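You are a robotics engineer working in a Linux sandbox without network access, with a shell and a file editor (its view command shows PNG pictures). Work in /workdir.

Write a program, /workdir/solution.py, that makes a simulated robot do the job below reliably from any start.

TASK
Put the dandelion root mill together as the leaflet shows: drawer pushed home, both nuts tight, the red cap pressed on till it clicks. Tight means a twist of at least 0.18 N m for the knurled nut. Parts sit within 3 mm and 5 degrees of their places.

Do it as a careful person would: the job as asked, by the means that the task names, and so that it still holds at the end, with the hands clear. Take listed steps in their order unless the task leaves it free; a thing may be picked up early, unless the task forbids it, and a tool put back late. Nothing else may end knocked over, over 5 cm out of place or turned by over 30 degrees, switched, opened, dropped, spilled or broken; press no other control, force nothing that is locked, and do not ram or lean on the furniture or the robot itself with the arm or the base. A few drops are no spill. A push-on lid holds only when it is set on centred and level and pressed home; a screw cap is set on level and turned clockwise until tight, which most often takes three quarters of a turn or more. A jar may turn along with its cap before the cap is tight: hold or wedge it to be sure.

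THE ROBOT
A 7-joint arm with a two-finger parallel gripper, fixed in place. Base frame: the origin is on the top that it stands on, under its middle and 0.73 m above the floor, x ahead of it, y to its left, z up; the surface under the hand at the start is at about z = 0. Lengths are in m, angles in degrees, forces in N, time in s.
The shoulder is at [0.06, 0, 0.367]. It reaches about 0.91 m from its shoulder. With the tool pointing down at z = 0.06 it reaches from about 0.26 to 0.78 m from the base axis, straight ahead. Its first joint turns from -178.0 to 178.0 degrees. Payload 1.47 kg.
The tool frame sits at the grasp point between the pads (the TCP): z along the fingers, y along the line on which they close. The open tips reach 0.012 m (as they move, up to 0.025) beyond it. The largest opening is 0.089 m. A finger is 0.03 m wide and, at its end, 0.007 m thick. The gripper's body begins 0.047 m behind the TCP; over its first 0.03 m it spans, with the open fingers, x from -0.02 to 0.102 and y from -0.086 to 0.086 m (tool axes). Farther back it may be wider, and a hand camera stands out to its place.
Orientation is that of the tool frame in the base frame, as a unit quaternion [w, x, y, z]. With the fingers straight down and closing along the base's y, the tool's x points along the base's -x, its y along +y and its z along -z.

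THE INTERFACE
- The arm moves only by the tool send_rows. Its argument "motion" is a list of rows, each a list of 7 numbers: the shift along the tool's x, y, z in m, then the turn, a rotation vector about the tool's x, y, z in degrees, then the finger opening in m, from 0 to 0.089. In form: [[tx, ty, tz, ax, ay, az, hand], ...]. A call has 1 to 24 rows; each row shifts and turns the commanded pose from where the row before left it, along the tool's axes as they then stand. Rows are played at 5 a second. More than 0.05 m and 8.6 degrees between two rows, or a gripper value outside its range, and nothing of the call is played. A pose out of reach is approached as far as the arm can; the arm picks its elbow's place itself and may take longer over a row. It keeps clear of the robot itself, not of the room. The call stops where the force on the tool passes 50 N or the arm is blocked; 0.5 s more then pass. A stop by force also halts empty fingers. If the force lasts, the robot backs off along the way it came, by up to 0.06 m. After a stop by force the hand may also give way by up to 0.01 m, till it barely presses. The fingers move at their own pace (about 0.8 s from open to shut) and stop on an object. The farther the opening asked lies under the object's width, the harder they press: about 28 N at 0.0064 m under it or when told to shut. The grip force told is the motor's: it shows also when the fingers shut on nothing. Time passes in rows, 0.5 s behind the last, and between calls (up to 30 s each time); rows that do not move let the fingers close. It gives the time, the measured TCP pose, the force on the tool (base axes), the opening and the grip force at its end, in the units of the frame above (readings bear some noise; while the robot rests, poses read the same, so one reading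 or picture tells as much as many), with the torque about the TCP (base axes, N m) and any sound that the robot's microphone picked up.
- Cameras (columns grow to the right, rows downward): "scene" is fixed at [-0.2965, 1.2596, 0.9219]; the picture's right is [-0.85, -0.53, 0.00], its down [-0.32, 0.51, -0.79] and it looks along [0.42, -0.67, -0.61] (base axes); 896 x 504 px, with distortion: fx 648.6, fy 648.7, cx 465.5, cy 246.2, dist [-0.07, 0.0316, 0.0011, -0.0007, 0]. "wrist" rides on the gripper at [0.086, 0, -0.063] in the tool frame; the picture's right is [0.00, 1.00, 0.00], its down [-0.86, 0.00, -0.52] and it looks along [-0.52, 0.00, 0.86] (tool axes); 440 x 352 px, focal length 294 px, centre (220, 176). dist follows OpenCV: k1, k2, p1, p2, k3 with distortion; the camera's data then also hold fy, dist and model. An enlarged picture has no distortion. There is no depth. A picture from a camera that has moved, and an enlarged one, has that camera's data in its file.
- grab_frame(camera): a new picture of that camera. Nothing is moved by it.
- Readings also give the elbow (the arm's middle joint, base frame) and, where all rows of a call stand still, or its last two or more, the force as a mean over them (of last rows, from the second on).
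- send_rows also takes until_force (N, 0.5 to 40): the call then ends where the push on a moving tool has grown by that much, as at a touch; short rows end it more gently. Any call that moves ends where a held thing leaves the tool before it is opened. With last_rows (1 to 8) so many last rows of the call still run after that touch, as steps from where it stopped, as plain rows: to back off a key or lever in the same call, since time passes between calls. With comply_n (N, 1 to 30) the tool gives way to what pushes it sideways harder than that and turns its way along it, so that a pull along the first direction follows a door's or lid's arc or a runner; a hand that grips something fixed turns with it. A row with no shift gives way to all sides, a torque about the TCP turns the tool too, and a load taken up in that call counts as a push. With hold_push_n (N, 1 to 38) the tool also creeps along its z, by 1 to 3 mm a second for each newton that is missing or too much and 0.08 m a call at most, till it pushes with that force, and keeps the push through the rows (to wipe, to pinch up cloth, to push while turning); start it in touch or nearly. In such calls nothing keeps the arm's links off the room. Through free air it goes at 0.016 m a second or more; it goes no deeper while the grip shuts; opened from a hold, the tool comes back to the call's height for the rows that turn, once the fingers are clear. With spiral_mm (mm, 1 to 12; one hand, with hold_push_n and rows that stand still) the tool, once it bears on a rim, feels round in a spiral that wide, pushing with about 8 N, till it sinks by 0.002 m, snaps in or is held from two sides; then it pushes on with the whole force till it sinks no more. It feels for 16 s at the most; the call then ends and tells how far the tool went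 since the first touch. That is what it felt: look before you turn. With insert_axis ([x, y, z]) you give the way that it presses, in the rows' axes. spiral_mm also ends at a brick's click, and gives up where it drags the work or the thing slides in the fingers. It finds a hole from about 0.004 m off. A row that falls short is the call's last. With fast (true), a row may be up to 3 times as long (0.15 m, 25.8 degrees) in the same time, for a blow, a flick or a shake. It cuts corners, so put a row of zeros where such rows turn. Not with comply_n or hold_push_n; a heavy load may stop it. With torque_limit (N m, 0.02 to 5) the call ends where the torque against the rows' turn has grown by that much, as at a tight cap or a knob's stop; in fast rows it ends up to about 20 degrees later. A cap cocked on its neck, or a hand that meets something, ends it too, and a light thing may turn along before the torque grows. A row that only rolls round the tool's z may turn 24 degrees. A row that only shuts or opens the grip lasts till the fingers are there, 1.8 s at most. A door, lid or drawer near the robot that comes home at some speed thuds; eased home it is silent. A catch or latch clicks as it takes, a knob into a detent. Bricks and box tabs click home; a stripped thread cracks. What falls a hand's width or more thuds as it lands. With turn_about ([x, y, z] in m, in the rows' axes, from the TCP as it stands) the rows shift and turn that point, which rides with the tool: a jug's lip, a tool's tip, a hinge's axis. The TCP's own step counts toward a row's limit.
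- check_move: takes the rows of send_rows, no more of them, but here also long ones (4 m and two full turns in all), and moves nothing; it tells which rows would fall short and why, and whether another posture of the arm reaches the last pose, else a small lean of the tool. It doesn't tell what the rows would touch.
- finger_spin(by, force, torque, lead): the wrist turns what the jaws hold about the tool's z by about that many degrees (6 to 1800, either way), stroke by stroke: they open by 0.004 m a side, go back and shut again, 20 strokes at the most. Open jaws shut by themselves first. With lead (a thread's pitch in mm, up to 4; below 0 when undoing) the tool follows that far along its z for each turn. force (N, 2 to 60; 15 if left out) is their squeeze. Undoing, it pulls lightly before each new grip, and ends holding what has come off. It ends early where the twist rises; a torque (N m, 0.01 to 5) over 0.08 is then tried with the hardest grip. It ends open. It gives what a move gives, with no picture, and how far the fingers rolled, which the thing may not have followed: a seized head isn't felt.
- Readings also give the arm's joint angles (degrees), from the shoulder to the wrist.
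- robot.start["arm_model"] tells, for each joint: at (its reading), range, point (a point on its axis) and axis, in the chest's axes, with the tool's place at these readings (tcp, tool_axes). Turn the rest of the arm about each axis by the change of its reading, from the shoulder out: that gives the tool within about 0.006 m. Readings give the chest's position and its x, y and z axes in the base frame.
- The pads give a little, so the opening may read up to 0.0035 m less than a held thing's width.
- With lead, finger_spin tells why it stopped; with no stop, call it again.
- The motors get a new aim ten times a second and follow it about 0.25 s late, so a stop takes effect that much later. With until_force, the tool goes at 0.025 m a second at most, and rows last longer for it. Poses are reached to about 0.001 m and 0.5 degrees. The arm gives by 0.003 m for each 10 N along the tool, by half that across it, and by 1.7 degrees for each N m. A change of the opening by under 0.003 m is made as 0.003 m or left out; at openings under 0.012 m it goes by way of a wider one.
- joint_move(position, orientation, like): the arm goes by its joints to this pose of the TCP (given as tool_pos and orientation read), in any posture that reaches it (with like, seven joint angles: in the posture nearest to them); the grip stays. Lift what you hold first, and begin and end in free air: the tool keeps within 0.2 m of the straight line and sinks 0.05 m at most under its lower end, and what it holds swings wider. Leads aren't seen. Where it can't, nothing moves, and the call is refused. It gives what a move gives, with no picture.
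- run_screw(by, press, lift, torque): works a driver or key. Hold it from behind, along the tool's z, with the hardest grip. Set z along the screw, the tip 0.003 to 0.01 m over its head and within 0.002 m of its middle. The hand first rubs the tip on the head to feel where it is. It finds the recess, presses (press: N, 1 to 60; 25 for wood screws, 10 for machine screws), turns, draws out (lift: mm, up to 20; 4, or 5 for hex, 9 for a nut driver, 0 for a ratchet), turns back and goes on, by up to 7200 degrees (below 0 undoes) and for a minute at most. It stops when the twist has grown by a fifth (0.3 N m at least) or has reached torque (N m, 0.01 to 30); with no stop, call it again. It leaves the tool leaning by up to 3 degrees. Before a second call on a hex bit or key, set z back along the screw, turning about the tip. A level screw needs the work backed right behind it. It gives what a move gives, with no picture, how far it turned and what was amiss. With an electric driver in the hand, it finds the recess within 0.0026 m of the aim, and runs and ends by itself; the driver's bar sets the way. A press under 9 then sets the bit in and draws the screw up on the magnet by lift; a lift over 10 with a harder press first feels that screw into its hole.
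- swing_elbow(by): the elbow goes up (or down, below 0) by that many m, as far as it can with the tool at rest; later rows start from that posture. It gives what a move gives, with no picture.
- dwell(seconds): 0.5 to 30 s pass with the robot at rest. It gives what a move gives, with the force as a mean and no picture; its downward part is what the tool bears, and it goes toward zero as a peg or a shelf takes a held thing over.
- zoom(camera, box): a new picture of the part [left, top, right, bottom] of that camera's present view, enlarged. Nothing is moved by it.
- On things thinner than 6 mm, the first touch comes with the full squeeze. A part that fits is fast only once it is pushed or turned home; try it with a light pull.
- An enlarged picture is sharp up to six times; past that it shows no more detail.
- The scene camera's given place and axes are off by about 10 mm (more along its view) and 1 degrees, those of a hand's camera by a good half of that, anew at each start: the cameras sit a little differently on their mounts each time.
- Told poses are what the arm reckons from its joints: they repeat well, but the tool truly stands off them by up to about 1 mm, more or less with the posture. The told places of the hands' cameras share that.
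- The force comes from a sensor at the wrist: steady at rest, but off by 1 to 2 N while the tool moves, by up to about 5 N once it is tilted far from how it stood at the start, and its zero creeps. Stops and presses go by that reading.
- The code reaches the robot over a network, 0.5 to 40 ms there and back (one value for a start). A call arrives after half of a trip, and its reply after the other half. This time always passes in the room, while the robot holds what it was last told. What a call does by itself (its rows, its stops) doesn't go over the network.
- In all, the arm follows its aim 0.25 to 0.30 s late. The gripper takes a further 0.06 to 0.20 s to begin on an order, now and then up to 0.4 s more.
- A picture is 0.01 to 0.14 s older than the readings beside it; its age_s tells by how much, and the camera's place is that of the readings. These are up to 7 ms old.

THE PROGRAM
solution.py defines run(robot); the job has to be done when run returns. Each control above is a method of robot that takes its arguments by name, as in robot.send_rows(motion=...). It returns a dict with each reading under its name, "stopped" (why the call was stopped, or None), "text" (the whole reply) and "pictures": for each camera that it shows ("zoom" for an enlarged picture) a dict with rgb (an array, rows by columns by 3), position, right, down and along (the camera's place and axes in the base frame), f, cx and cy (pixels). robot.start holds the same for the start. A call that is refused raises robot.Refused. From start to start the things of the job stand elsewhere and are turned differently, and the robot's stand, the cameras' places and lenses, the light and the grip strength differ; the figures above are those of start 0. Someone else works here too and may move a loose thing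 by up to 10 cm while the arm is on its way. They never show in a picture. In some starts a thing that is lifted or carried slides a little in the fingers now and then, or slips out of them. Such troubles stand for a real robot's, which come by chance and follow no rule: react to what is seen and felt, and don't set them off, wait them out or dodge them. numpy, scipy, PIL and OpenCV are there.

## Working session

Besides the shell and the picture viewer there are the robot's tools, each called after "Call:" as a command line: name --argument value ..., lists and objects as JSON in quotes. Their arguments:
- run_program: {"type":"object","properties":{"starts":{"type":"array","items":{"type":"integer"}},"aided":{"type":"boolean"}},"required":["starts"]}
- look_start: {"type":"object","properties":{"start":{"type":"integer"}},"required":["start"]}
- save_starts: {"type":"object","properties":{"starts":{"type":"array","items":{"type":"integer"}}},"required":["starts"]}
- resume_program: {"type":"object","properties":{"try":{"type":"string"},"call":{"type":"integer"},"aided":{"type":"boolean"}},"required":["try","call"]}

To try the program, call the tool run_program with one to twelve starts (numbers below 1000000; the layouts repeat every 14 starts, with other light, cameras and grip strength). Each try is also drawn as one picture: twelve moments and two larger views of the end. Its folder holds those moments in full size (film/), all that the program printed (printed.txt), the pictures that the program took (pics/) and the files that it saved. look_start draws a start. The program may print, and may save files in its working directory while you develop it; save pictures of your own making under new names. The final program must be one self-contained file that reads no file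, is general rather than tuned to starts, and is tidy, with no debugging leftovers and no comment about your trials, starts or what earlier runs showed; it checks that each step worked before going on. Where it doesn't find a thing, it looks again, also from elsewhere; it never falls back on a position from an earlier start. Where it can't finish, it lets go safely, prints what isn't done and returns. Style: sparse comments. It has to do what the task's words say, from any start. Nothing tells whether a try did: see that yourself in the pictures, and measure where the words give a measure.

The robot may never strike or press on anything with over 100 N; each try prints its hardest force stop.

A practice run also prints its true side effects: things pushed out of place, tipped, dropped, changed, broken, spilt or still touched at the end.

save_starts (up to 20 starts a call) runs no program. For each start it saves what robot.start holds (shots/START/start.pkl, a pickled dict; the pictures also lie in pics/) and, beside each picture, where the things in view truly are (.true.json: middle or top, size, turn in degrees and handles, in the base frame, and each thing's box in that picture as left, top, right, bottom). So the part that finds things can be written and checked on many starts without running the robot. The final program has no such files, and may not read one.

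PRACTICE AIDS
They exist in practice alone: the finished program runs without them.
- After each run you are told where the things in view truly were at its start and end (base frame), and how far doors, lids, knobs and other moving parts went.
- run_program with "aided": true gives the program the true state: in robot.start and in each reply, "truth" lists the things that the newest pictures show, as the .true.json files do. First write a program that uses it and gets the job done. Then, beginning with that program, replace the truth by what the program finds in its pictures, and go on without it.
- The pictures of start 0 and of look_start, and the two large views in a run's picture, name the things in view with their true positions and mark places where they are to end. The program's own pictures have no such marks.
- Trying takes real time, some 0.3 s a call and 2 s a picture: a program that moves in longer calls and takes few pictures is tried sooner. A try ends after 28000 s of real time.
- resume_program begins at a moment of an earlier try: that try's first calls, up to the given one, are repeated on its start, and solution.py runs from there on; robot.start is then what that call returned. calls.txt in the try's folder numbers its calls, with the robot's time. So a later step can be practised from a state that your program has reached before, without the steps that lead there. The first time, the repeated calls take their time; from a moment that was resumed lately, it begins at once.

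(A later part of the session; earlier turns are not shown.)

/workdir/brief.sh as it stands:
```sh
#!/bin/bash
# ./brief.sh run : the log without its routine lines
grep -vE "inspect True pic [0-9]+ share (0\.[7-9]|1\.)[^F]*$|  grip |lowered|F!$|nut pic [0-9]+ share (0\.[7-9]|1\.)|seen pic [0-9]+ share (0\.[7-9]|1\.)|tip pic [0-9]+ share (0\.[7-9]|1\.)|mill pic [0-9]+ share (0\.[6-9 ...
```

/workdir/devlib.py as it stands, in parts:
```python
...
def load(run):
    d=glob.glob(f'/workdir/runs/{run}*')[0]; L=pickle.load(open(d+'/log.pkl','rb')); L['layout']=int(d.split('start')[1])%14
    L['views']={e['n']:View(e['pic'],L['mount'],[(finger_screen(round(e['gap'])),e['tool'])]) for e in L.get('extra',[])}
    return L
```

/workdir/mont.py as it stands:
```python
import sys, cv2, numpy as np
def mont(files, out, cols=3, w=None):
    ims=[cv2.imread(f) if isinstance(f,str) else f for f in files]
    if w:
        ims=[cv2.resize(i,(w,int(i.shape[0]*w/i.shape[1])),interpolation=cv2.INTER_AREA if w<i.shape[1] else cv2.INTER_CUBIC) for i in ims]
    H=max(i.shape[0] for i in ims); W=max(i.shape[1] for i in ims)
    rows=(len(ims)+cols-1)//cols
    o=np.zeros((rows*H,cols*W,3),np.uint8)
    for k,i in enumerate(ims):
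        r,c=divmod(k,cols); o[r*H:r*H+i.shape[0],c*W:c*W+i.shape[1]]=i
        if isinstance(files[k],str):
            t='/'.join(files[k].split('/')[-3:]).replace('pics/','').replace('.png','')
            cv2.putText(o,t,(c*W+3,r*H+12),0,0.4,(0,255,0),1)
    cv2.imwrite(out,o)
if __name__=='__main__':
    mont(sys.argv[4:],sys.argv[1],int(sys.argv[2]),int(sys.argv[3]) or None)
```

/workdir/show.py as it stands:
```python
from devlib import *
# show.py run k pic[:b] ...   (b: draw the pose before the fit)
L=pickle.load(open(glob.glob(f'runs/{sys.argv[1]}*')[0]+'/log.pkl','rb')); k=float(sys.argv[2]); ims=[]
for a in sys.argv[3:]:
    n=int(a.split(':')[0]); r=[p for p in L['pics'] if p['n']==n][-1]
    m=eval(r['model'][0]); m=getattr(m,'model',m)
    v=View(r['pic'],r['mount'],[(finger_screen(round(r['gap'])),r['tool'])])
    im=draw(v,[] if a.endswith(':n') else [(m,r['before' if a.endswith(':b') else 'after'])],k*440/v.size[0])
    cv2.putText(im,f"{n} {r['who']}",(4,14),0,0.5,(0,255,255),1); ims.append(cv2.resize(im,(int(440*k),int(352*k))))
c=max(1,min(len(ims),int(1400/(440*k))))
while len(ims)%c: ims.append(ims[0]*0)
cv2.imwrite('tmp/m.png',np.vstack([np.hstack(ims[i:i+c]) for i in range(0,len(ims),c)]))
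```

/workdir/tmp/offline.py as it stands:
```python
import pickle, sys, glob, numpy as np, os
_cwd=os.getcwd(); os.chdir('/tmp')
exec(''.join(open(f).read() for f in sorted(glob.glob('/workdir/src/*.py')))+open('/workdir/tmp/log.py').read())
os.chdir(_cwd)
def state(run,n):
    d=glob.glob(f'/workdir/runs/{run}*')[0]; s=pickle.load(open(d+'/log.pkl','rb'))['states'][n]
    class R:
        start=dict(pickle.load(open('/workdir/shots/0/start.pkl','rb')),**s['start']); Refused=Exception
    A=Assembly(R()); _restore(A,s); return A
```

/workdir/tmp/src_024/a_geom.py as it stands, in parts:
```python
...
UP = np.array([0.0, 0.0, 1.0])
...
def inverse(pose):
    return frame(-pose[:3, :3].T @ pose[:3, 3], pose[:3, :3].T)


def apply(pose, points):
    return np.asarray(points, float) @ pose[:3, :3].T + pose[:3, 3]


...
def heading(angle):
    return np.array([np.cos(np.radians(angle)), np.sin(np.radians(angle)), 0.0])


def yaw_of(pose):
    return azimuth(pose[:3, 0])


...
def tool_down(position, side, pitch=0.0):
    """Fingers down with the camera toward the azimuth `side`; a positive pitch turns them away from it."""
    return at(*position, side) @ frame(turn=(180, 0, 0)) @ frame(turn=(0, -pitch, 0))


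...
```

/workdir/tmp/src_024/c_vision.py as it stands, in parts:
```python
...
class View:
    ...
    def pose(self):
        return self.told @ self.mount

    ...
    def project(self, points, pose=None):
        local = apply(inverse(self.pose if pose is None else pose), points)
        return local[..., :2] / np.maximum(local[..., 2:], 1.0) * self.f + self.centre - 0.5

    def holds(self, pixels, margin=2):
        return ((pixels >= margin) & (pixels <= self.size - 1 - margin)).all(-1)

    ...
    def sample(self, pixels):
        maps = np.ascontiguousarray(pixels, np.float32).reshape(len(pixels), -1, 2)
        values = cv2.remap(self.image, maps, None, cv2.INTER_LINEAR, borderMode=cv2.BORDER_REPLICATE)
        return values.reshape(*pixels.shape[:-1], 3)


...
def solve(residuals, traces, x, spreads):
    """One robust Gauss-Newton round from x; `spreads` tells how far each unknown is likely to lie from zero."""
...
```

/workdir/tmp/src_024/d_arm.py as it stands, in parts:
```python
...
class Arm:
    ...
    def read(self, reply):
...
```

Call:
run_program --starts '[28,29,30,31,32,33,34,35]'

```text
start 28: the program ran to its end; ended at 932 s after 402 calls; force stops 0; side effects: none; picture: runs/024_start28/film.png
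truly, at the start (base frame, m): grounds drawer middle [0.231, 0.592, 0.024], turned 56.0 degrees; ring burr middle [0.293, 0.183, 0.011], turned 175.0 degrees; burr spindle middle [0.494, 0.381, 0.073], turned -105.0 degrees; mill hopper middle [0.486, 0.571, 0.023], turned -77.0 degrees; bearing bridge middle [0.397, 0.141, 0.01], turned -107.0 degrees; spacer collar middle [0.268, 0.701, 0.008], turned -103.0 degrees; mill crank middle [0.192, 0.334, 0.017], turned 146.0 degrees; knurled nut middle [0.203, 0.099, 0.008], turned -96.0 degrees; knurled nut middle [0.289, 0.113, 0.008], turned 96.0 degrees; spindle cap middle [0.357, 0.721, 0.009], turned 24.0 degrees; spindle holder middle [0.494, 0.381, 0.01], turned -105.0 degrees; mill leaflet middle [0.55, 0.075, 0.133], turned -89.0 degrees
truly, at the end (base frame, m): grounds drawer middle [0.353, 0.43, 0.034], turned -90.0 degrees; ring burr middle [0.372, 0.43, 0.085], turned -150.0 degrees; burr spindle middle [0.372, 0.43, 0.127], turned -90.0 degrees; mill hopper middle [0.372, 0.432, 0.105], turned -64.0 degrees; bearing bridge middle [0.373, 0.43, 0.138], turned -90.0 degrees; spacer collar middle [0.372, 0.43, 0.156], turned -25.0 degrees; mill crank middle [0.372, 0.39, 0.178], turned -90.0 degrees; knurled nut middle [0.372, 0.477, 0.144], turned 57.0 degrees; knurled nut middle [0.372, 0.383, 0.143], turned 25.0 degrees; spindle cap middle [0.373, 0.43, 0.188], turned 88.0 degrees; spindle holder middle [0.493, 0.38, 0.01], turned -105.0 degrees; mill leaflet middle [0.55, 0.075, 0.133], turned -89.0 degrees
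The mill is put together.

start 29: the program ran to its end; ended at 879 s after 342 calls; force stops 0; side effects: none; picture: runs/024_start29/film.png
truly, at the start (base frame, m): grounds drawer middle [0.369, 0.299, 0.024], turned -109.0 degrees; ring burr middle [0.697, -0.23, 0.011], turned 21.0 degrees; burr spindle middle [0.628, 0.07, 0.073], turned -40.0 degrees; mill hopper middle [0.337, 0.011, 0.023], turned -75.0 degrees; bearing bridge middle [0.711, -0.062, 0.01], turned -50.0 degrees; spacer collar middle [0.467, 0.17, 0.008], turned 42.0 degrees; mill crank middle [0.526, -0.263, 0.017], turned -32.0 degrees; knurled nut middle [0.38, -0.057, 0.008], turned -6.0 degrees; knurled nut middle [0.604, -0.358, 0.008], turned 124.0 degrees; spindle cap middle [0.423, -0.097, 0.009], turned 25.0 degrees
truly, at the end (base frame, m): grounds drawer middle [0.512, -0.012, 0.034], turned -45.0 degrees; ring burr middle [0.525, 0.002, 0.085], turned 15.0 degrees; burr spindle middle [0.524, 0.001, 0.127], turned -136.0 degrees; mill hopper middle [0.525, 0.002, 0.105], turned -77.0 degrees; bearing bridge middle [0.524, 0.002, 0.138], turned -46.0 degrees; spacer collar middle [0.524, 0.001, 0.156], turned 24.0 degrees; mill crank middle [0.552, -0.028, 0.179], turned -46.0 degrees; knurled nut middle [0.558, -0.032, 0.143], turned -48.0 degrees; knurled nut middle [0.491, 0.035, 0.144], turned -119.0 degrees; spindle cap middle [0.524, 0.001, 0.188], turned 41.0 degrees; spindle holder middle [0.628, 0.07, 0.01], turned -40.0 degrees; mill leaflet middle [0.891, -0.054, 0.133], turned -45.0 degrees
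The mill is put together.

start 30: the program ran to its end; ended at 856 s after 352 calls; force stops 0; side effects: ml cap is still touched; picture: runs/024_start30/film.png
truly, at the start (base frame, m): grounds drawer middle [0.312, 0.133, 0.024], turned 157.0 degrees; ring burr middle [0.772, 0.16, 0.011], turned -78.0 degrees; burr spindle middle [0.538, 0.352, 0.073], turned 7.0 degrees; mill hopper middle [0.16, 0.406, 0.023], turned 25.0 degrees; bearing bridge middle [0.53, 0.239, 0.01], turned 28.0 degrees; spacer collar middle [0.007, 0.283, 0.008], turned -77.0 degrees; mill crank middle [0.654, 0.368, 0.017], turned 119.0 degrees; knurled nut middle [0.692, 0.239, 0.008], turned -32.0 degrees; knurled nut middle [0.466, 0.101, 0.008], turned -10.0 degrees; spindle cap middle [0.088, 0.31, 0.009], turned 91.0 degrees; lettuce sign middle [-0.075, 0.359, 0.038], turned 0.0 degrees; flower sign middle [-0.075, 0.415, 0.038], turned 0.0 degrees; spindle holder middle [0.538, 0.352, 0.01], turned 7.0 degrees; lettuce heart middle [-0.07, 0.242, 0.014], turned 84.0 degrees
truly, at the end (base frame, m): grounds drawer middle [0.37, 0.353, 0.034], turned 0.0 degrees; ring burr middle [0.37, 0.372, 0.085], turned -60.0 degrees; burr spindle middle [0.37, 0.372, 0.127], turned 90.0 degrees; mill hopper middle [0.37, 0.371, 0.105], turned -9.0 degrees; bearing bridge middle [0.369, 0.372, 0.138], turned 0.0 degrees; spacer collar middle [0.37, 0.372, 0.156], turned -133.0 degrees; mill crank middle [0.41, 0.372, 0.179], turned 0.0 degrees; knurled nut middle [0.323, 0.372, 0.144], turned 52.0 degrees; knurled nut middle [0.417, 0.372, 0.143], turned -35.0 degrees; spindle cap middle [0.094, 0.378, 0.322], turned 92.0 degrees; lettuce sign middle [-0.075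, 0.359, 0.038], turned 0.0 degrees; flower sign middle [-0.075, 0.415, 0.038], turned 0.0 degrees; root sign middle [-0.135, 0.359, 0.038], turned 0.0 degrees; leaf sign middle [-0.135, 0.415, 0.038], turned 0.0 degrees; sign holder middle [-0.105, 0.387, 0.01], turned 0.0 degrees; lettuce heart middle [-0.07, 0.242, 0.014], turned 84.0 degrees
the cap: it found no way there; nothing moved
the cap: it found no way there; nothing moved
the cap: it found no way there; nothing moved
the cap: it found no way there; nothing moved
the cap: it found no way there; nothing moved
the cap: it found no way there; nothing moved
Not done: the cap; the cap pressed on; the crank in line with the bridge

start 31: the program ran to its end; ended at 1251 s after 454 calls; force stops 0; side effects: none; picture: runs/024_start31/film.png
truly, at the start (base frame, m): grounds drawer middle [0.25, 0.336, 0.024], turned 127.0 degrees; ring burr middle [0.571, 0.224, 0.011], turned -25.0 degrees; burr spindle middle [0.598, 0.385, 0.073], turned 1.0 degrees; mill hopper middle [0.303, 0.204, 0.023], turned -88.0 degrees; bearing bridge middle [0.578, 0.119, 0.01], turned 152.0 degrees; spacer collar middle [0.217, 0.494, 0.008], turned 68.0 degrees; mill crank middle [0.317, 0.493, 0.017], turned 175.0 degrees; knurled nut middle [0.38, 0.205, 0.008], turned 122.0 degrees; knurled nut middle [0.481, 0.207, 0.008], turned 30.0 degrees; spindle cap middle [0.136, 0.363, 0.009], turned -124.0 degrees
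truly, at the end (base frame, m): grounds drawer middle [0.421, 0.353, 0.034], turned 0.0 degrees; burr spindle middle [0.42, 0.372, 0.127], turned 90.0 degrees; mill hopper middle [0.42, 0.372, 0.105], turned -101.0 degrees; bearing bridge middle [0.419, 0.372, 0.138], turned 179.0 degrees; spacer collar middle [0.42, 0.372, 0.156], turned 29.0 degrees; mill crank middle [0.46, 0.372, 0.179], turned 0.0 degrees; knurled nut middle [0.373, 0.372, 0.144], turned -161.0 degrees; knurled nut middle [0.467, 0.372, 0.143], turned -5.0 degrees; spindle cap middle [0.305, 0.603, 0.009], turned -10.0 degrees; spindle holder middle [0.597, 0.385, 0.01], turned 1.0 degrees; mill leaflet middle [0.757, 0.564, 0.133], turned 6.0 degrees
the cap: the cap wasn't gripped
the cap: the cap isn't on its seat
the cap: the cap can't be reached
the cap: the cap can't be reached
the cap: the cap can't be reached
the cap: the cap can't be reached
Not done: the cap; the cap pressed on; the crank in line with the bridge

start 32: the program ran to its end; ended at 897 s after 371 calls; force stops 0; side effects: none; picture: runs/024_start32/film.png
truly, at the start (base frame, m): grounds drawer middle [0.354, 0.533, 0.024], turned 5.0 degrees; ring burr middle [0.637, 0.113, 0.011], turned 99.0 degrees; burr spindle middle [0.551, 0.416, 0.073], turned -5.0 degrees; mill hopper middle [0.225, 0.424, 0.023], turned 166.0 degrees; bearing bridge middle [0.54, 0.207, 0.01], turned -153.0 degrees; spacer collar middle [0.296, 0.159, 0.008], turned -76.0 degrees; mill crank middle [0.657, 0.357, 0.017], turned -55.0 degrees; knurled nut middle [0.444, 0.233, 0.008], turned 124.0 degrees; knurled nut middle [0.763, 0.243, 0.008], turned -100.0 degrees; spindle cap middle [0.422, 0.188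, 0.009], turned -32.0 degrees; lettuce sign middle [-0.025, 0.359, 0.038], turned 0.0 degrees; flower sign middle [-0.025, 0.415, 0.038], turned 0.0 degrees; lettuce heart middle [-0.02, 0.242, 0.014], turned 84.0 degrees; spindle holder middle [0.551, 0.416, 0.01], turned -5.0 degrees; root sign middle [-0.085, 0.359, 0.038], turned 0.0 degrees
truly, at the end (base frame, m): grounds drawer middle [0.421, 0.353, 0.034], turned 0.0 degrees; ring burr middle [0.42, 0.372, 0.085], turned 120.0 degrees; burr spindle middle [0.42, 0.372, 0.127], turned 0.0 degrees; mill hopper middle [0.42, 0.371, 0.105], turned 134.0 degrees; bearing bridge middle [0.419, 0.372, 0.138], turned 180.0 degrees; spacer collar middle [0.42, 0.372, 0.156], turned -62.0 degrees; mill crank middle [0.46, 0.372, 0.179], turned 0.0 degrees; knurled nut middle [0.373, 0.372, 0.144], turned -147.0 degrees; knurled nut middle [0.467, 0.372, 0.144], turned -81.0 degrees; spindle cap middle [0.42, 0.372, 0.188], turned -15.0 degrees; spindle holder middle [0.553, 0.416, 0.01], turned -5.0 degrees; mill leaflet middle [0.707, 0.579, 0.133], turned 5.0 degrees
The mill is put together.

start 33: the program ran to its end; ended at 218 s after 127 calls; force stops 0; side effects: ml burr is still touched; picture: runs/024_start33/film.png
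truly, at the start (base frame, m): grounds drawer middle [0.344, -0.14, 0.024], turned -20.0 degrees; ring burr middle [0.707, -0.331, 0.011], turned 6.0 degrees; burr spindle middle [0.73, -0.197, 0.073], turned -53.0 degrees; mill hopper middle [0.487, 0.059, 0.023], turned 35.0 degrees; bearing bridge middle [0.608, -0.325, 0.01], turned 33.0 degrees; spacer collar middle [0.336, 0.081, 0.008], turned 151.0 degrees; mill crank middle [0.534, -0.216, 0.017], turned -58.0 degrees; knurled nut middle [0.459, -0.091, 0.008], turned 116.0 degrees; knurled nut middle [0.488, -0.257, 0.008], turned 131.0 degrees; spindle cap middle [0.552, 0.156, 0.009], turned 58.0 degrees; flower sign middle [0.311, 0.276, 0.038], turned -45.0 degrees; lettuce sign middle [0.271, 0.236, 0.038], turned -45.0 degrees; leaf sign middle [0.269, 0.318, 0.038], turned -45.0 degrees; root sign middle [0.229, 0.279, 0.038], turned -45.0 degrees; sign holder middle [0.27, 0.277, 0.01], turned -45.0 degrees; lettuce heart middle [0.192, 0.15, 0.014], turned 39.0 degrees
truly, at the end (base frame, m): grounds drawer middle [0.581, -0.082, 0.034], turned -45.0 degrees; ring burr middle [0.805, -0.349, 0.308], turned 16.0 degrees; burr spindle middle [0.73, -0.197, 0.073], turned -53.0 degrees; mill hopper middle [0.487, 0.059, 0.023], turned 35.0 degrees; bearing bridge middle [0.608, -0.325, 0.01], turned 33.0 degrees; spacer collar middle [0.336, 0.081, 0.008], turned 151.0 degrees; mill crank middle [0.534, -0.216, 0.017], turned -58.0 degrees; knurled nut middle [0.459, -0.091, 0.008], turned 116.0 degrees; knurled nut middle [0.488, -0.257, 0.008], turned 131.0 degrees; spindle cap middle [0.552, 0.156, 0.009], turned 58.0 degrees; spindle holder middle [0.73, -0.197, 0.01], turned -53.0 degrees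; mill leaflet middle [0.89, -0.078, 0.133], turned -41.0 degrees
the ring burr: the ring burr wasn't gripped
the ring burr: there is no free spot for the ring burr
the ring burr: there is no free spot for the ring burr
the ring burr: there is no free spot for the ring burr
the ring burr: there is no free spot for the ring burr
the ring burr: there is no free spot for the ring burr
Not done: the ring burr; the spindle; the hopper; the bridge; the left nut; the left nut run down; the right nut; both nuts tight; the collar; the crank; the cap; the cap pressed on; the crank in line with the bridge

start 34: the program ran to its end; ended at 564 s after 353 calls; force stops 0; side effects: none; picture: runs/024_start34/film.png
truly, at the start (base frame, m): grounds drawer middle [0.246, -0.108, 0.024], turned 11.0 degrees; ring burr middle [0.177, -0.567, 0.011], turned -63.0 degrees; burr spindle middle [0.378, -0.531, 0.073], turned -108.0 degrees; mill hopper middle [0.192, -0.406, 0.023], turned -84.0 degrees; bearing bridge middle [0.369, -0.634, 0.01], turned 162.0 degrees; spacer collar middle [0.506, -0.272, 0.008], turned 11.0 degrees; mill crank middle [0.111, -0.696, 0.017], turned -175.0 degrees; knurled nut middle [0.46, -0.613, 0.008], turned 178.0 degrees; knurled nut middle [0.257, -0.607, 0.008], turned 51.0 degrees; spindle cap middle [0.343, -0.219, 0.009], turned 84.0 degrees
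truly, at the end (base frame, m): grounds drawer middle [0.353, -0.37, 0.034], turned -90.0 degrees; ring burr middle [0.372, -0.37, 0.085], turned -30.0 degrees; burr spindle middle [0.372, -0.37, 0.127], turned 180.0 degrees; mill hopper middle [0.372, -0.369, 0.105], turned -127.0 degrees; bearing bridge middle [0.372, -0.369, 0.138], turned 90.0 degrees; spacer collar middle [0.506, -0.272, 0.008], turned 11.0 degrees; mill crank middle [0.111, -0.696, 0.017], turned -175.0 degrees; knurled nut middle [0.494, -0.516, 0.013], turned -130.0 degrees; knurled nut middle [0.257, -0.607, 0.008], turned 51.0 degrees; spindle cap middle [0.343, -0.219, 0.009], turned 84.0 degrees; mill leaflet middle [0.595, -0.639, 0.133], turned -92.0 degrees; spindle holder middle [0.378, -0.531, 0.01], turned -108.0 degrees
the drawer in its slot: the arm didn't get where it was sent (stopped in row 13: the held thing left the tool; the commanded pose is now the measured one)
the drawer in its slot: the drawer caught on its way in
the left nut: the arm didn't get where it was sent (stopped in row 4: the held thing left the tool; the commanded pose is now the measured one)
the left nut: the arm didn't get where it was sent (stopped in row 5: the held thing left the tool; the commanded pose is now the measured one)
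the left nut: the nut wasn't gripped
the left nut: the nut wasn't gripped
the left nut: the arm didn't get where it was sent (stopped in row 5: the held thing left the tool; the commanded pose is now the measured one)
the left nut: the nut can't be reached
Not done: the left nut; the left nut run down; the right nut; both nuts tight; the collar; the crank; the cap; the cap pressed on; the crank in line with the bridge

start 35: the program ran to its end; ended at 898 s after 347 calls; force stops 0; side effects: none; picture: runs/024_start35/film.png
truly, at the start (base frame, m): grounds drawer middle [0.062, 0.287, 0.024], turned -170.0 degrees; ring burr middle [0.349, 0.207, 0.011], turned 81.0 degrees; burr spindle middle [0.469, 0.366, 0.073], turned 0.0 degrees; mill hopper middle [0.149, 0.503, 0.023], turned -126.0 degrees; bearing bridge middle [0.456, 0.253, 0.01], turned -70.0 degrees; spacer collar middle [0.208, 0.276, 0.008], turned -87.0 degrees; mill crank middle [0.574, 0.273, 0.017], turned 108.0 degrees; knurled nut middle [0.342, 0.554, 0.008], turned -20.0 degrees; knurled nut middle [0.337, 0.138, 0.008], turned 110.0 degrees; spindle cap middle [0.271, 0.485, 0.009], turned 126.0 degrees
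truly, at the end (base frame, m): grounds drawer middle [0.32, 0.353, 0.034], turned 0.0 degrees; ring burr middle [0.32, 0.372, 0.085], turned 60.0 degrees; burr spindle middle [0.32, 0.372, 0.127], turned 90.0 degrees; mill hopper middle [0.32, 0.372, 0.105], turned -140.0 degrees; bearing bridge middle [0.319, 0.372, 0.138], turned 179.0 degrees; spacer collar middle [0.319, 0.373, 0.156], turned -25.0 degrees; mill crank middle [0.36, 0.373, 0.179], turned 0.0 degrees; knurled nut middle [0.273, 0.372, 0.144], turned -35.0 degrees; knurled nut middle [0.367, 0.372, 0.143], turned 71.0 degrees; spindle cap middle [0.32, 0.373, 0.188], turned 112.0 degrees; spindle holder middle [0.469, 0.366, 0.01], turned 0.0 degrees; mill leaflet middle [0.61, 0.591, 0.133], turned 0.0 degrees
The mill is put together.
```

```bash
cd /workdir; echo ---30; ./brief.sh 024_start30 250 | sed -n '/== the cap/,$p' | head -32; echo ---33; cut -c1-230 runs/024_start33/log.txt | sed -n '/== the ring burr/,$p' | head -24
```

```text
---30
317 == the cap (t=815 real=900)
318 elbow send_rows [27.1 2.9 55.5 161.2 -8.5 17.4 9.1]
320 elbow send_rows [27.1 2.9 55.5 161.2 -8.3 17.3 8.9]
321 inspect False pic 321 nofit [0 0 0] [0 0 0] 
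321 find
328 found ('cap', 0, '[-282.2 -61.5 0.4] yaw -0.2 lean 0.0')
329 elbow send_rows [-14.8 -7. 104.4 160.6 22.3 18.9 38.8]
331 elbow send_rows [-14.7 -7.1 104.5 160.7 22.4 18.7 38.7]
333 elbow send_rows [-14.8 -7.1 104.5 160.7 22.5 18.7 38.7]
334 elbow send_rows [-47.8 -20.8 144.7 155. 57.8 14.2 12.]
335 elbow send_rows [-65.2 -25.9 163.3 151.6 66.1 8.1 4.]
336 elbow send_rows [-64.6 -25.9 162.7 151.7 65.4 8.2 4.8]
336 grip [-0.2 0 28.3] gap 18.0 q [162.7 4.8]
337 elbow send_rows [-62.1 -24.2 159.8 152.9 62.1 9.2 7.8]
338 elbow send_rows [-37.7 29. 130.2 131.6 -23.3 69.7 75.]
339 Traceback (most recent call last):
  File "solution.py", line 1871, in g
    try: f()
         ~^^
  File "solution.py", line 1432, in <lambda>
    ("the cap", lambda: self.stack(self.cap, at(z=179.5), 7.5)),
                        ~~~~~~~~~~^^^^^^^^^^^^^^^^^^^^^^^^^^^^
  File "solution.py", line 1818, in g
    r = f(self, *a, **k)
  File "solution.py", line 1566, in stack
    pose = self.line_up(thing, raised(seat, short), entry + 20)
  File "solution.py", line 1479, in line_up
    self.travel(self.mill.pose @ raised(seat, rise) @ inverse(self.hold))
    ~~~~~~~~~~~^^^^^^^^^^^^^^^^^^^^^^^^^^^^^^^^^^^^^^^^^^^^^^^^^^^^^^^^^^
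  File "solution.py", line 1082, in travel
    self.straighten(60)
    ~~~~~~~~~~~~~~~^^^^
---33
88 == the ring burr (t=160 real=268)
88 shift ring burr
92 inspect True pic 92 share 0.86 [0.1 -0.1 0.1] [0 0 -0.8] 
98 TROUBLE the ring burr wasn't gripped
98 recover
99 == the ring burr (t=178 real=279)
99 shift ring burr
103 inspect False pic 103 nofit [0 0 0] [0 0 0] 
103 find
111 found ('ring burr', 0, '[346.7 -51.8 0.6] yaw 60.5 lean 0.0')
116 inspect True pic 116 share 0.85 [0 0.1 0] [0 0 -0.2] 
120 grip [-14. 0 28.9] gap 40.0 q [19.4 -10.6]
121 put_aside
121 TROUBLE there is no free spot for the ring burr
121 recover
122 put_aside
122 TROUBLE there is no free spot for the ring burr
122 recover
123 put_aside
123 TROUBLE there is no free spot for the ring burr
123 recover
124 put_aside
124 TROUBLE there is no free spot for the ring burr
124 recover
```

```bash
cd /workdir && echo ---31; cut -c1-220 runs/024_start31/log.txt | sed -n '/== the cap/,$p' | head -44; echo ---34; cut -c1-220 runs/024_start34/log.txt | grep -v "elbow" | sed -n '/== the left nut/,$p' | head -70
```

```text
---31
325 == the cap (t=1078 real=1205)
329 inspect True pic 329 share 0.98 [-0.8 0.4 -0.2] [0 0 0] 
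335 TROUBLE the cap wasn't gripped
335 recover
336 == the cap (t=1096 real=1215)
340 inspect False pic 340 nofit [0 0 0] [0 0 0] 
340 find
347 found ('cap', 0, '[-334.6 61.8 0.2] yaw 3.1 lean 0.0')
352 inspect True pic 352 share 1.00 [-1.1 0.2 -0.5] [0 0 0] 
356 grip [-0.3 0 27.6] gap 18.0 q [17. 107.3]
361 hold True pic 361 share 0.96 [-1.9 0.7 27.7] turn [0 -0.2 0] gap 18.0 q [31.9 9.]
362 mill pic 362 share 0.81 [0.5 -0.1 0.9] yaw 0.1 lean 0.0
363 tip pic 363 nofit [0.9 0.2 66.9] yaw 0.1 lean 0.0
366 send_r12 until=4 m=[2. 2.2 214.3] F=[0 -0.2 0.3] Tz=-0.01 g=18.0 F!
368 send_r7 until=8 m=[1.9 2.2 214.1] F=[0.3 -0.1 0.4] Tz=-0.01 g=18.0 F!
369 hold True pic 369 share 0.95 [-2. 0.7 27.6] turn [0 -1.2 0] gap 18.0 q [31.1 9.7]
370 send_r1 hold_=9,spira=4 m=[12.2 4.3 203.7] F=[0.1 -0.4 1.5] Tz=-0.01 g=17.5 went: [0.0099, 0.0018, -0.0101] | SANK
371 lowered [11.4 2.9 176.2] yaw 44.9 lean 0.9
373 send_r7 m=[11.8 4.5 283.5] F=[0.1 -0.2 0] Tz=-0.01 g=27.1 heard: thud
383 seen pic 383 share 0.39 None
383 TROUBLE the cap isn't on its seat
383 recover
384 == the cap (t=1166 real=1311)
384 find
449 found ('cap', 90, '[-115.7 221. 0.3] yaw 79.8 lean 0.0')
449 shift cap
449 TROUBLE the cap can't be reached
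449 recover
450 == the cap (t=1246 real=1407)
450 shift cap
450 TROUBLE the cap can't be reached
450 recover
451 == the cap (t=1248 real=1408)
451 shift cap
451 TROUBLE the cap can't be reached
451 recover
452 == the cap (t=1249 real=1409)
452 shift cap
452 TROUBLE the cap can't be reached
452 recover
454 end t 1251.1 real 1411
---34
244 == the left nut (t=403 real=493)
244 shift nut
248 inspect True pic 248 share 0.85 [1.6 -1. 0] [0 0 0] 
252 grip [-5. 0 29.9] gap 26.0 q [2.8 8.7]
253 put_aside
254 send_r13 m=[228.5 42.9 88.6] F=[0.1 -0.4 -0.1] Tz=0.02 g=15.3 stopped in row 4: the held thing left the tool; the commanded pose is now the measured one
254 TROUBLE the arm didn't get where it was sent (stopped in row 4: the held thing left the tool; the commanded pose is now the measured one)
254 recover
255 == the left nut (t=420 real=504)
255 find
262 found ('nut', 180, '[218.9 114.3 0.5] yaw 87.8 lean 0.0')
266 inspect True pic 266 share 0.67 [-1. 0.2 0] [0 0 0] FALL 180
270 send_r1 m=[219.5 106.5 30.5] F=[-1.8 -0.8 3.4] Tz=-0.04 g=26.0 
270 grip [1.4 0 30.7] gap 26.0 q [-9.3 107.7]
271 stand_up
272 send_r18 m=[219.2 45.9 92.6] F=[-1.2 -0.9 0.9] Tz=-0.04 g=17.2 stopped in row 5: the held thing left the tool; the commanded pose is now the measured one
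272 TROUBLE the arm didn't get where it was sent (stopped in row 5: the held thing left the tool; the commanded pose is now the measured one)
272 recover
273 == the left nut (t=447 real=528)
273 find
304 found ('nut', 0, '[171. 117.5 0.4] yaw 88.1 lean 0.0')
309 inspect True pic 309 share 0.84 [8.4 -1. 0.1] [0 0 176.6] FALL 39
313 inspect True pic 313 share 0.77 [-0.1 0.9 0] [0 0 -5.1] FALL 39
316 send_r13 until=5 m=[172.2 117. 38.6] F=[-0.2 -0.7 0.6] Tz=0.0 g=40.0 F!
317 TROUBLE the nut wasn't gripped
317 recover
318 == the left nut (t=508 real=585)
322 inspect True pic 322 share 0.73 [-1.2 -0.4 0] [0 0 0.2] FALL 39
325 send_r12 until=5 m=[171.4 117.8 37.9] F=[-0.2 -0.6 0] Tz=0.0 g=40.0 F!
326 TROUBLE the nut wasn't gripped
326 recover
327 == the left nut (t=521 real=593)
327 shift nut
333 inspect True pic 333 share 0.81 [9.1 0 -0.1] [0 0 -174.5] 
334 send_r5 m=[167.4 66.1 99.] F=[-2.6 -0.5 2.5] Tz=-0.22 g=59.6 
335 dwell m=[167.3 66.2 99.3] F=[-2.6 -0.6 2.6] Tz=-0.22 g=59.6 
336 send_r1 m=[167.3 66.2 99.3] F=[-2.5 -0.5 2.6] Tz=-0.22 g=59.6 
337 inspect True pic 337 share 0.87 [0.1 0 0.1] [0 0 0] 
338 send_r1 m=[167.3 66.3 99.2] F=[-2.7 -0.5 2.6] Tz=-0.22 g=40.0 
340 send_r13 until=5 m=[170.2 113.2 35.] F=[-2.6 -0.4 2.4] Tz=-0.22 g=39.6 
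341 send_r1 m=[170.2 113.1 35.1] F=[-2.7 -0.5 2.4] Tz=-0.22 g=25.6 
341 grip [-15.5 0 31.4] gap 25.6 q [15. -98.2]
342 put_aside
343 send_r23 m=[164.6 60.2 120.8] F=[-1.7 0 2.1] Tz=-0.12 g=17.2 stopped in row 5: the held thing left the tool; the commanded pose is now the measured one
343 TROUBLE the arm didn't get where it was sent (stopped in row 5: the held thing left the tool; the commanded pose is now the measured one)
343 recover
344 == the left nut (t=553 real=619)
344 find
351 found ('nut', 90, '[150.4 128.9 0.5] yaw -130.6 lean 0.0')
351 shift nut
351 TROUBLE the nut can't be reached
351 recover
353 end t 563.9 real 630
```

```bash
cd /workdir && ./py show.py 024_start34 0.72 266 309 313 322:n 333 337 && cp tmp/m.png tmp/m1.png && ./py show.py 024_start31 0.72 361 369 383:n && ./py - <<'P'
import cv2,numpy as np,glob
a=cv2.imread('tmp/m1.png'); b=cv2.imread('tmp/m.png')
f=sorted(glob.glob('runs/024_start31/pics/*zoom*.png'))
print(len(f), f[-3:])
w=max(a.shape[1],b.shape[1]); pad=lambda i: np.pad(i,((0,0),(0,w-i.shape[1]),(0,0)))
cv2.imwrite('tmp/m.png',np.vstack([pad(a),pad(b)]))
P
ls runs/024_start31/pics | grep -E "^3(6|2)" | head -20
```

```text
108 ['runs/024_start31/pics/491_zoom.png', 'runs/024_start31/pics/492_zoom.png', 'runs/024_start31/pics/493_zoom.png']
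322_wrist.json
322_wrist.png
323_zoom.json
323_zoom.png
327_zoom.json
327_zoom.png
366_zoom.json
366_zoom.png
```

View /workdir/tmp/m.png

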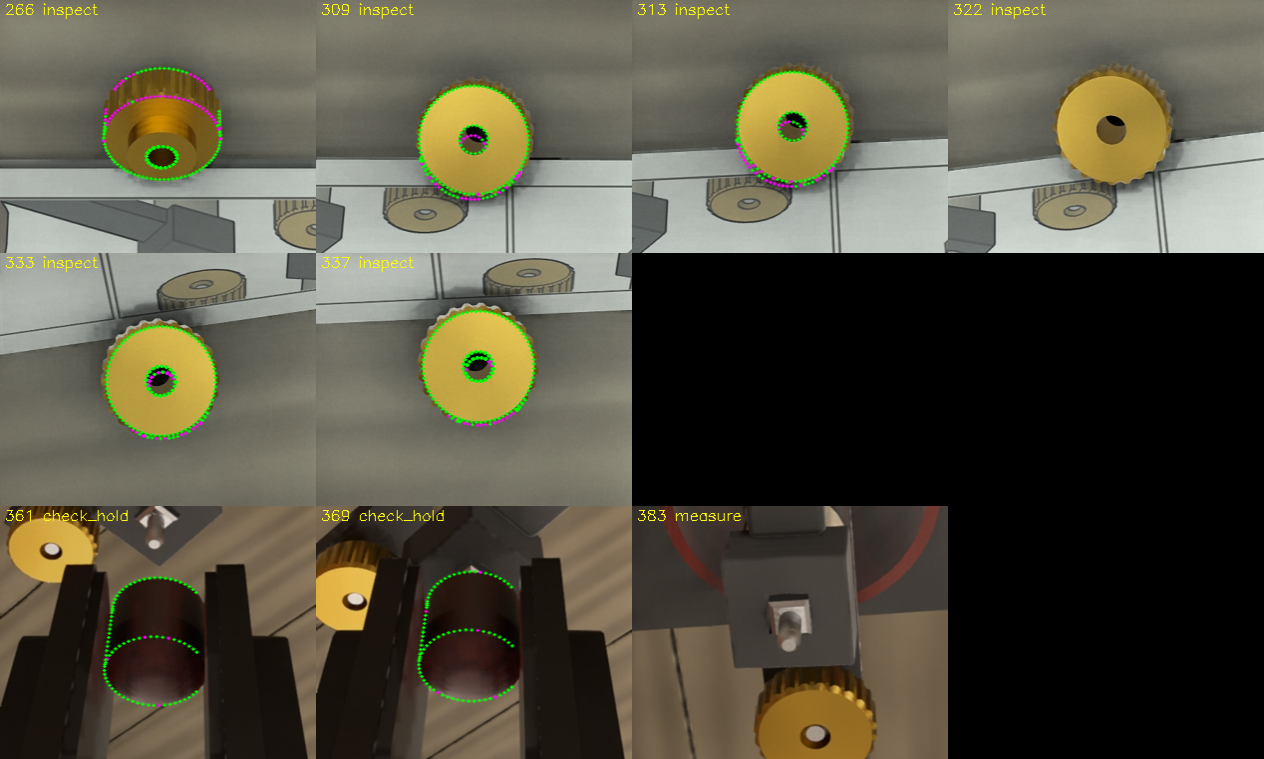

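```bash
cd /workdir && cat > tmp/x.py <<'P'
exec(open('tmp/offline.py').read())
A=state('024_start30',317); print('cap',A.cap.pose[:3,3])
ch=A.arm.chain
for z in (300,340,400):
    print(z,[(r,round(ch.solve(tool_down(ch.hub+heading(0)*r+UP*z,0))[1])) for r in (380,420,450,480,520)])
for d in sorted(glob.glob('runs/024*')+glob.glob('runs/015*')):
    L=pickle.load(open(d+'/log.pkl','rb')); s=[s for s in L['states'].values() if s['leaflet'] is not None][0]
    lf=inverse(L['mill'])@s['leaflet']; print(d[-7:],lf[:2,3],round(yaw_of(lf),1),'rear',apply(lf,[(-210,193,0),(210,193,0)])[:,1])
P
./py tmp/x.py; grep -n "cap" runs/024_start30/log.txt | head -5
cat > tmp/y.py <<'P'
from devlib import *
L=load('024_start30'); vs=list(L['views'].items()); ims=[]
for n,v in vs:
    p=v.project(np.array([88.,310,9]))
    if v.holds(p,20):
        im=np.clip(v.image-20,0,255).astype(np.uint8)[:,:,::-1].copy(); x,y=p.astype(int); im=np.pad(im,((150,150),(150,150),(0,0)))[y:y+300,x:x+300].copy(); cv2.putText(im,str(n),(4,14),0,.5,(0,255,255)); ims.append(im)
cv2.imwrite('tmp/m.png',np.hstack(ims))
P
./py tmp/y.py
```

```text
cap [ 89.4 308.8  -0.1]
300 [(380, -15), (420, -8), (450, -2), (480, 3), (520, 11)]
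340 [(380, -18), (420, -10), (450, -4), (480, 1), (520, 9)]
400 [(380, -19), (420, -11), (450, -6), (480, 0), (520, 8)]
start20 [256.  132.4] -0.8 rear [328.2 322.5]
start21 [285.9 131.2] 0.9 rear [320.8 327.5]
start22 [311.7 110.6] 3.4 rear [290.7 315.9]
start23 [275.6 132.5] 0.8 rear [322.6 328.3]
start24 [357.8 125.5] 3.9 rear [303.6 332.5]
start25 [282.2 135.5] 0.7 rear [325.8 331.1]
start26 [323.  113.7] 2.4 rear [297.9 315.3]
start27 [305.9 129.6] 1.0 rear [319.1 326.2]
start28 [363.3  88.5] 0.9 rear [278.3 284.6]
start29 [291.7 133.5] 1.4 rear [321.2 331.7]
start30 [318.7  99. ] 1.9 rear [284.9 299. ]
start31 [348.3  98.7] 5.5 rear [270.5 311.1]
start32 [296.1 114.2] 4.6 rear [289.8 323.4]
start33 [224.5 103.5] 2.2 rear [288.4 304.4]
start34 [264.5 134.5] -1.1 rear [331.6 323.3]
start35 [289.7 125. ] -0.4 rear [319.6 316.3]
98:317 == the cap (t=815 real=900)
103:328 found ('cap', 0, '[-282.2 -61.5 0.4] yaw -0.2 lean 0.0')
119:    ("the cap", lambda: self.stack(self.cap, at(z=179.5), 7.5)),
```

View /workdir/tmp/m.png

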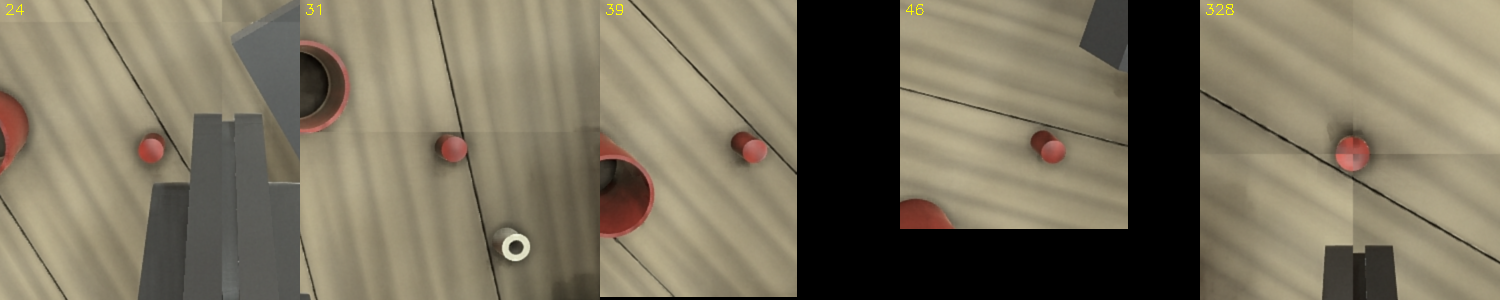

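```bash
cd /workdir && cat > pic.py <<'P'
import glob,json,numpy as np
from PIL import Image
def picture(run,n):
    """the picture that call n of a whole try took"""
    d=glob.glob(f'/workdir/runs/{run}*')[0]
    calls=[l.split() for l in open(d+'/calls.txt')]
    k=sum(c[-1]=='zoom' for c in calls if int(c[0])<=n)
    f=sorted(glob.glob(d+'/pics/*_zoom.png'),key=lambda f:int(f.split('/')[-1].split('_')[0]))[k-1]
    return f
P
./py - <<'P'
from pic import *
f=picture('024_start30',321); print(f, open(f[:-4]+'.json').read()[:600])
g=picture('024_start30',332)
Image.fromarray(np.hstack([np.array(Image.open(x)) for x in (f,g)])).save('tmp/m.png')
P
sed -n 96,112p runs/024_start30/log.txt | cut -c1-150; sed -n 316,337p runs/024_start30/calls.txt | tr '\n' ';'
```

```text
/workdir/runs/024_start30/pics/363_zoom.png {"position": [0.1036, 0.3946, 0.1697], "right": [0.9893, -0.1458, 0.002], "down": [-0.1257, -0.8456, 0.5189], "along": [-0.074, -0.5136, -0.8549], "f": 1159.3, "cx": 215.9, "cy": 247.4, "age_s": 0.042}
313 send_r1 torqu=0.6 m=[-2.6 0.4 190.1] F=[-0.1 -0.3 0.1] Tz=-0.02 g=22.1 
317 seen pic 317 share 0.82 [0.2 -0.2 163.3] yaw 0.3 lean 3.8
317 == the cap (t=815 real=900)
318 elbow send_rows [27.1 2.9 55.5 161.2 -8.5 17.4 9.1]
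320 elbow send_rows [27.1 2.9 55.5 161.2 -8.3 17.3 8.9]
321 inspect False pic 321 nofit [0 0 0] [0 0 0] 
321 find
328 found ('cap', 0, '[-282.2 -61.5 0.4] yaw -0.2 lean 0.0')
329 elbow send_rows [-14.8 -7. 104.4 160.6 22.3 18.9 38.8]
331 elbow send_rows [-14.7 -7.1 104.5 160.7 22.4 18.7 38.7]
332 inspect True pic 332 share 0.99 [-0.3 0 -0.8] [0 0 0] 
333 elbow send_rows [-14.8 -7.1 104.5 160.7 22.5 18.7 38.7]
334 elbow send_rows [-47.8 -20.8 144.7 155. 57.8 14.2 12.]
335 elbow send_rows [-65.2 -25.9 163.3 151.6 66.1 8.1 4.]
336 elbow send_rows [-64.6 -25.9 162.7 151.7 65.4 8.2 4.8]
336 grip [-0.2 0 28.3] gap 18.0 q [162.7 4.8]
337 elbow send_rows [-62.1 -24.2 159.8 152.9 62.1 9.2 7.8]
316 814.6 s dwell;317 814.6 s zoom;318 819.1 s send_rows;319 820.1 s dwell;320 821.3 s send_rows;321 821.3 s zoom;322 823.8 s send_rows;323 824.8 s dwell;324 826.1 s send_rows;325 826.2 s zoom;326 826.2 s zoom;327 826.2 s zoom;328 826.3 s zoom;329 834.0 s send_rows;330 835.0 s dwell;331 836.4 s send_rows;332 836.4 s zoom;333 838.4 s send_rows;334 839.7 s send_rows;335 842.7 s send_rows;336 844.0 s send_rows;337 845.2 s send_rows;
```

View /workdir/tmp/m.png

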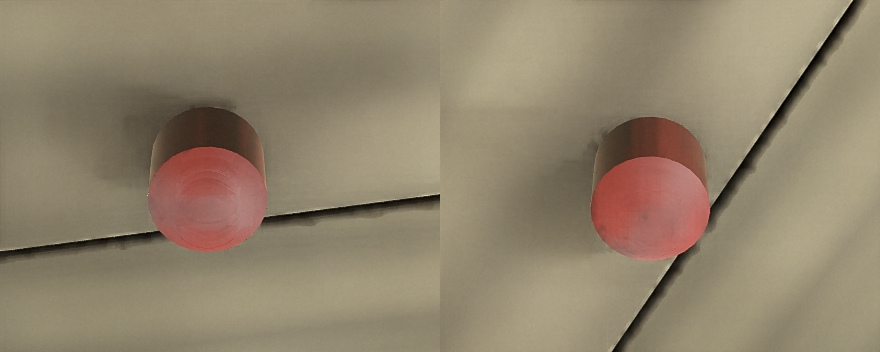

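```bash
cd /workdir && cat > tmp/y.py <<'P'
from devlib import *
for run in ('021','024_start31','024_start28','024_start33','024_start29','024_start34','023'):
    L=load(run); M=L['mill']; vs=list(L['views'].values()); out=[]
    xs,zs=np.meshgrid(np.arange(-500,40,3.),np.arange(10,200,3.))
    for y in range(290,440,5):
        P=apply(M,np.dstack([xs,0*xs+y,zs])); S=[];O=[]
        for v in vs:
            px=v.project(P); ok=v.holds(px)&(px[...,1]<0.6*v.size[1])&(apply(inverse(v.pose),P)[...,2]>0)
            if ok.sum()>300:
                g=np.log(v.sample(px)).mean(2); S.append(g-cv2.GaussianBlur(g,(0,0),5)); O.append(ok)
        num=den=0
        for i in range(len(S)):
            for j in range(i):
                o=O[i]&O[j]; num+=(S[i]*S[j])[o].sum(); den+=((S[i]**2+S[j]**2)/2)[o].sum()
        out.append((num/den if den else 0,y))
    print(run,[(round(float(c),2),y) for c,y in sorted(out)[::-1][:3]])
P
./py tmp/y.py
```

```text
021 [(1.0, 405), (0.84, 400), (0.75, 325)]
024_start31 [(0.9, 320), (0.87, 315), (0.72, 310)]
024_start28 [(0.0, 435), (0.0, 430), (0.0, 425)]
024_start33 [(0.0, 435), (0.0, 430), (0.0, 425)]
024_start29 [(0.0, 435), (0.0, 430), (0.0, 425)]
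024_start34 [(0.0, 435), (0.0, 430), (0.0, 425)]
023 [(0.66, 320), (0.55, 380), (0.44, 330)]
```

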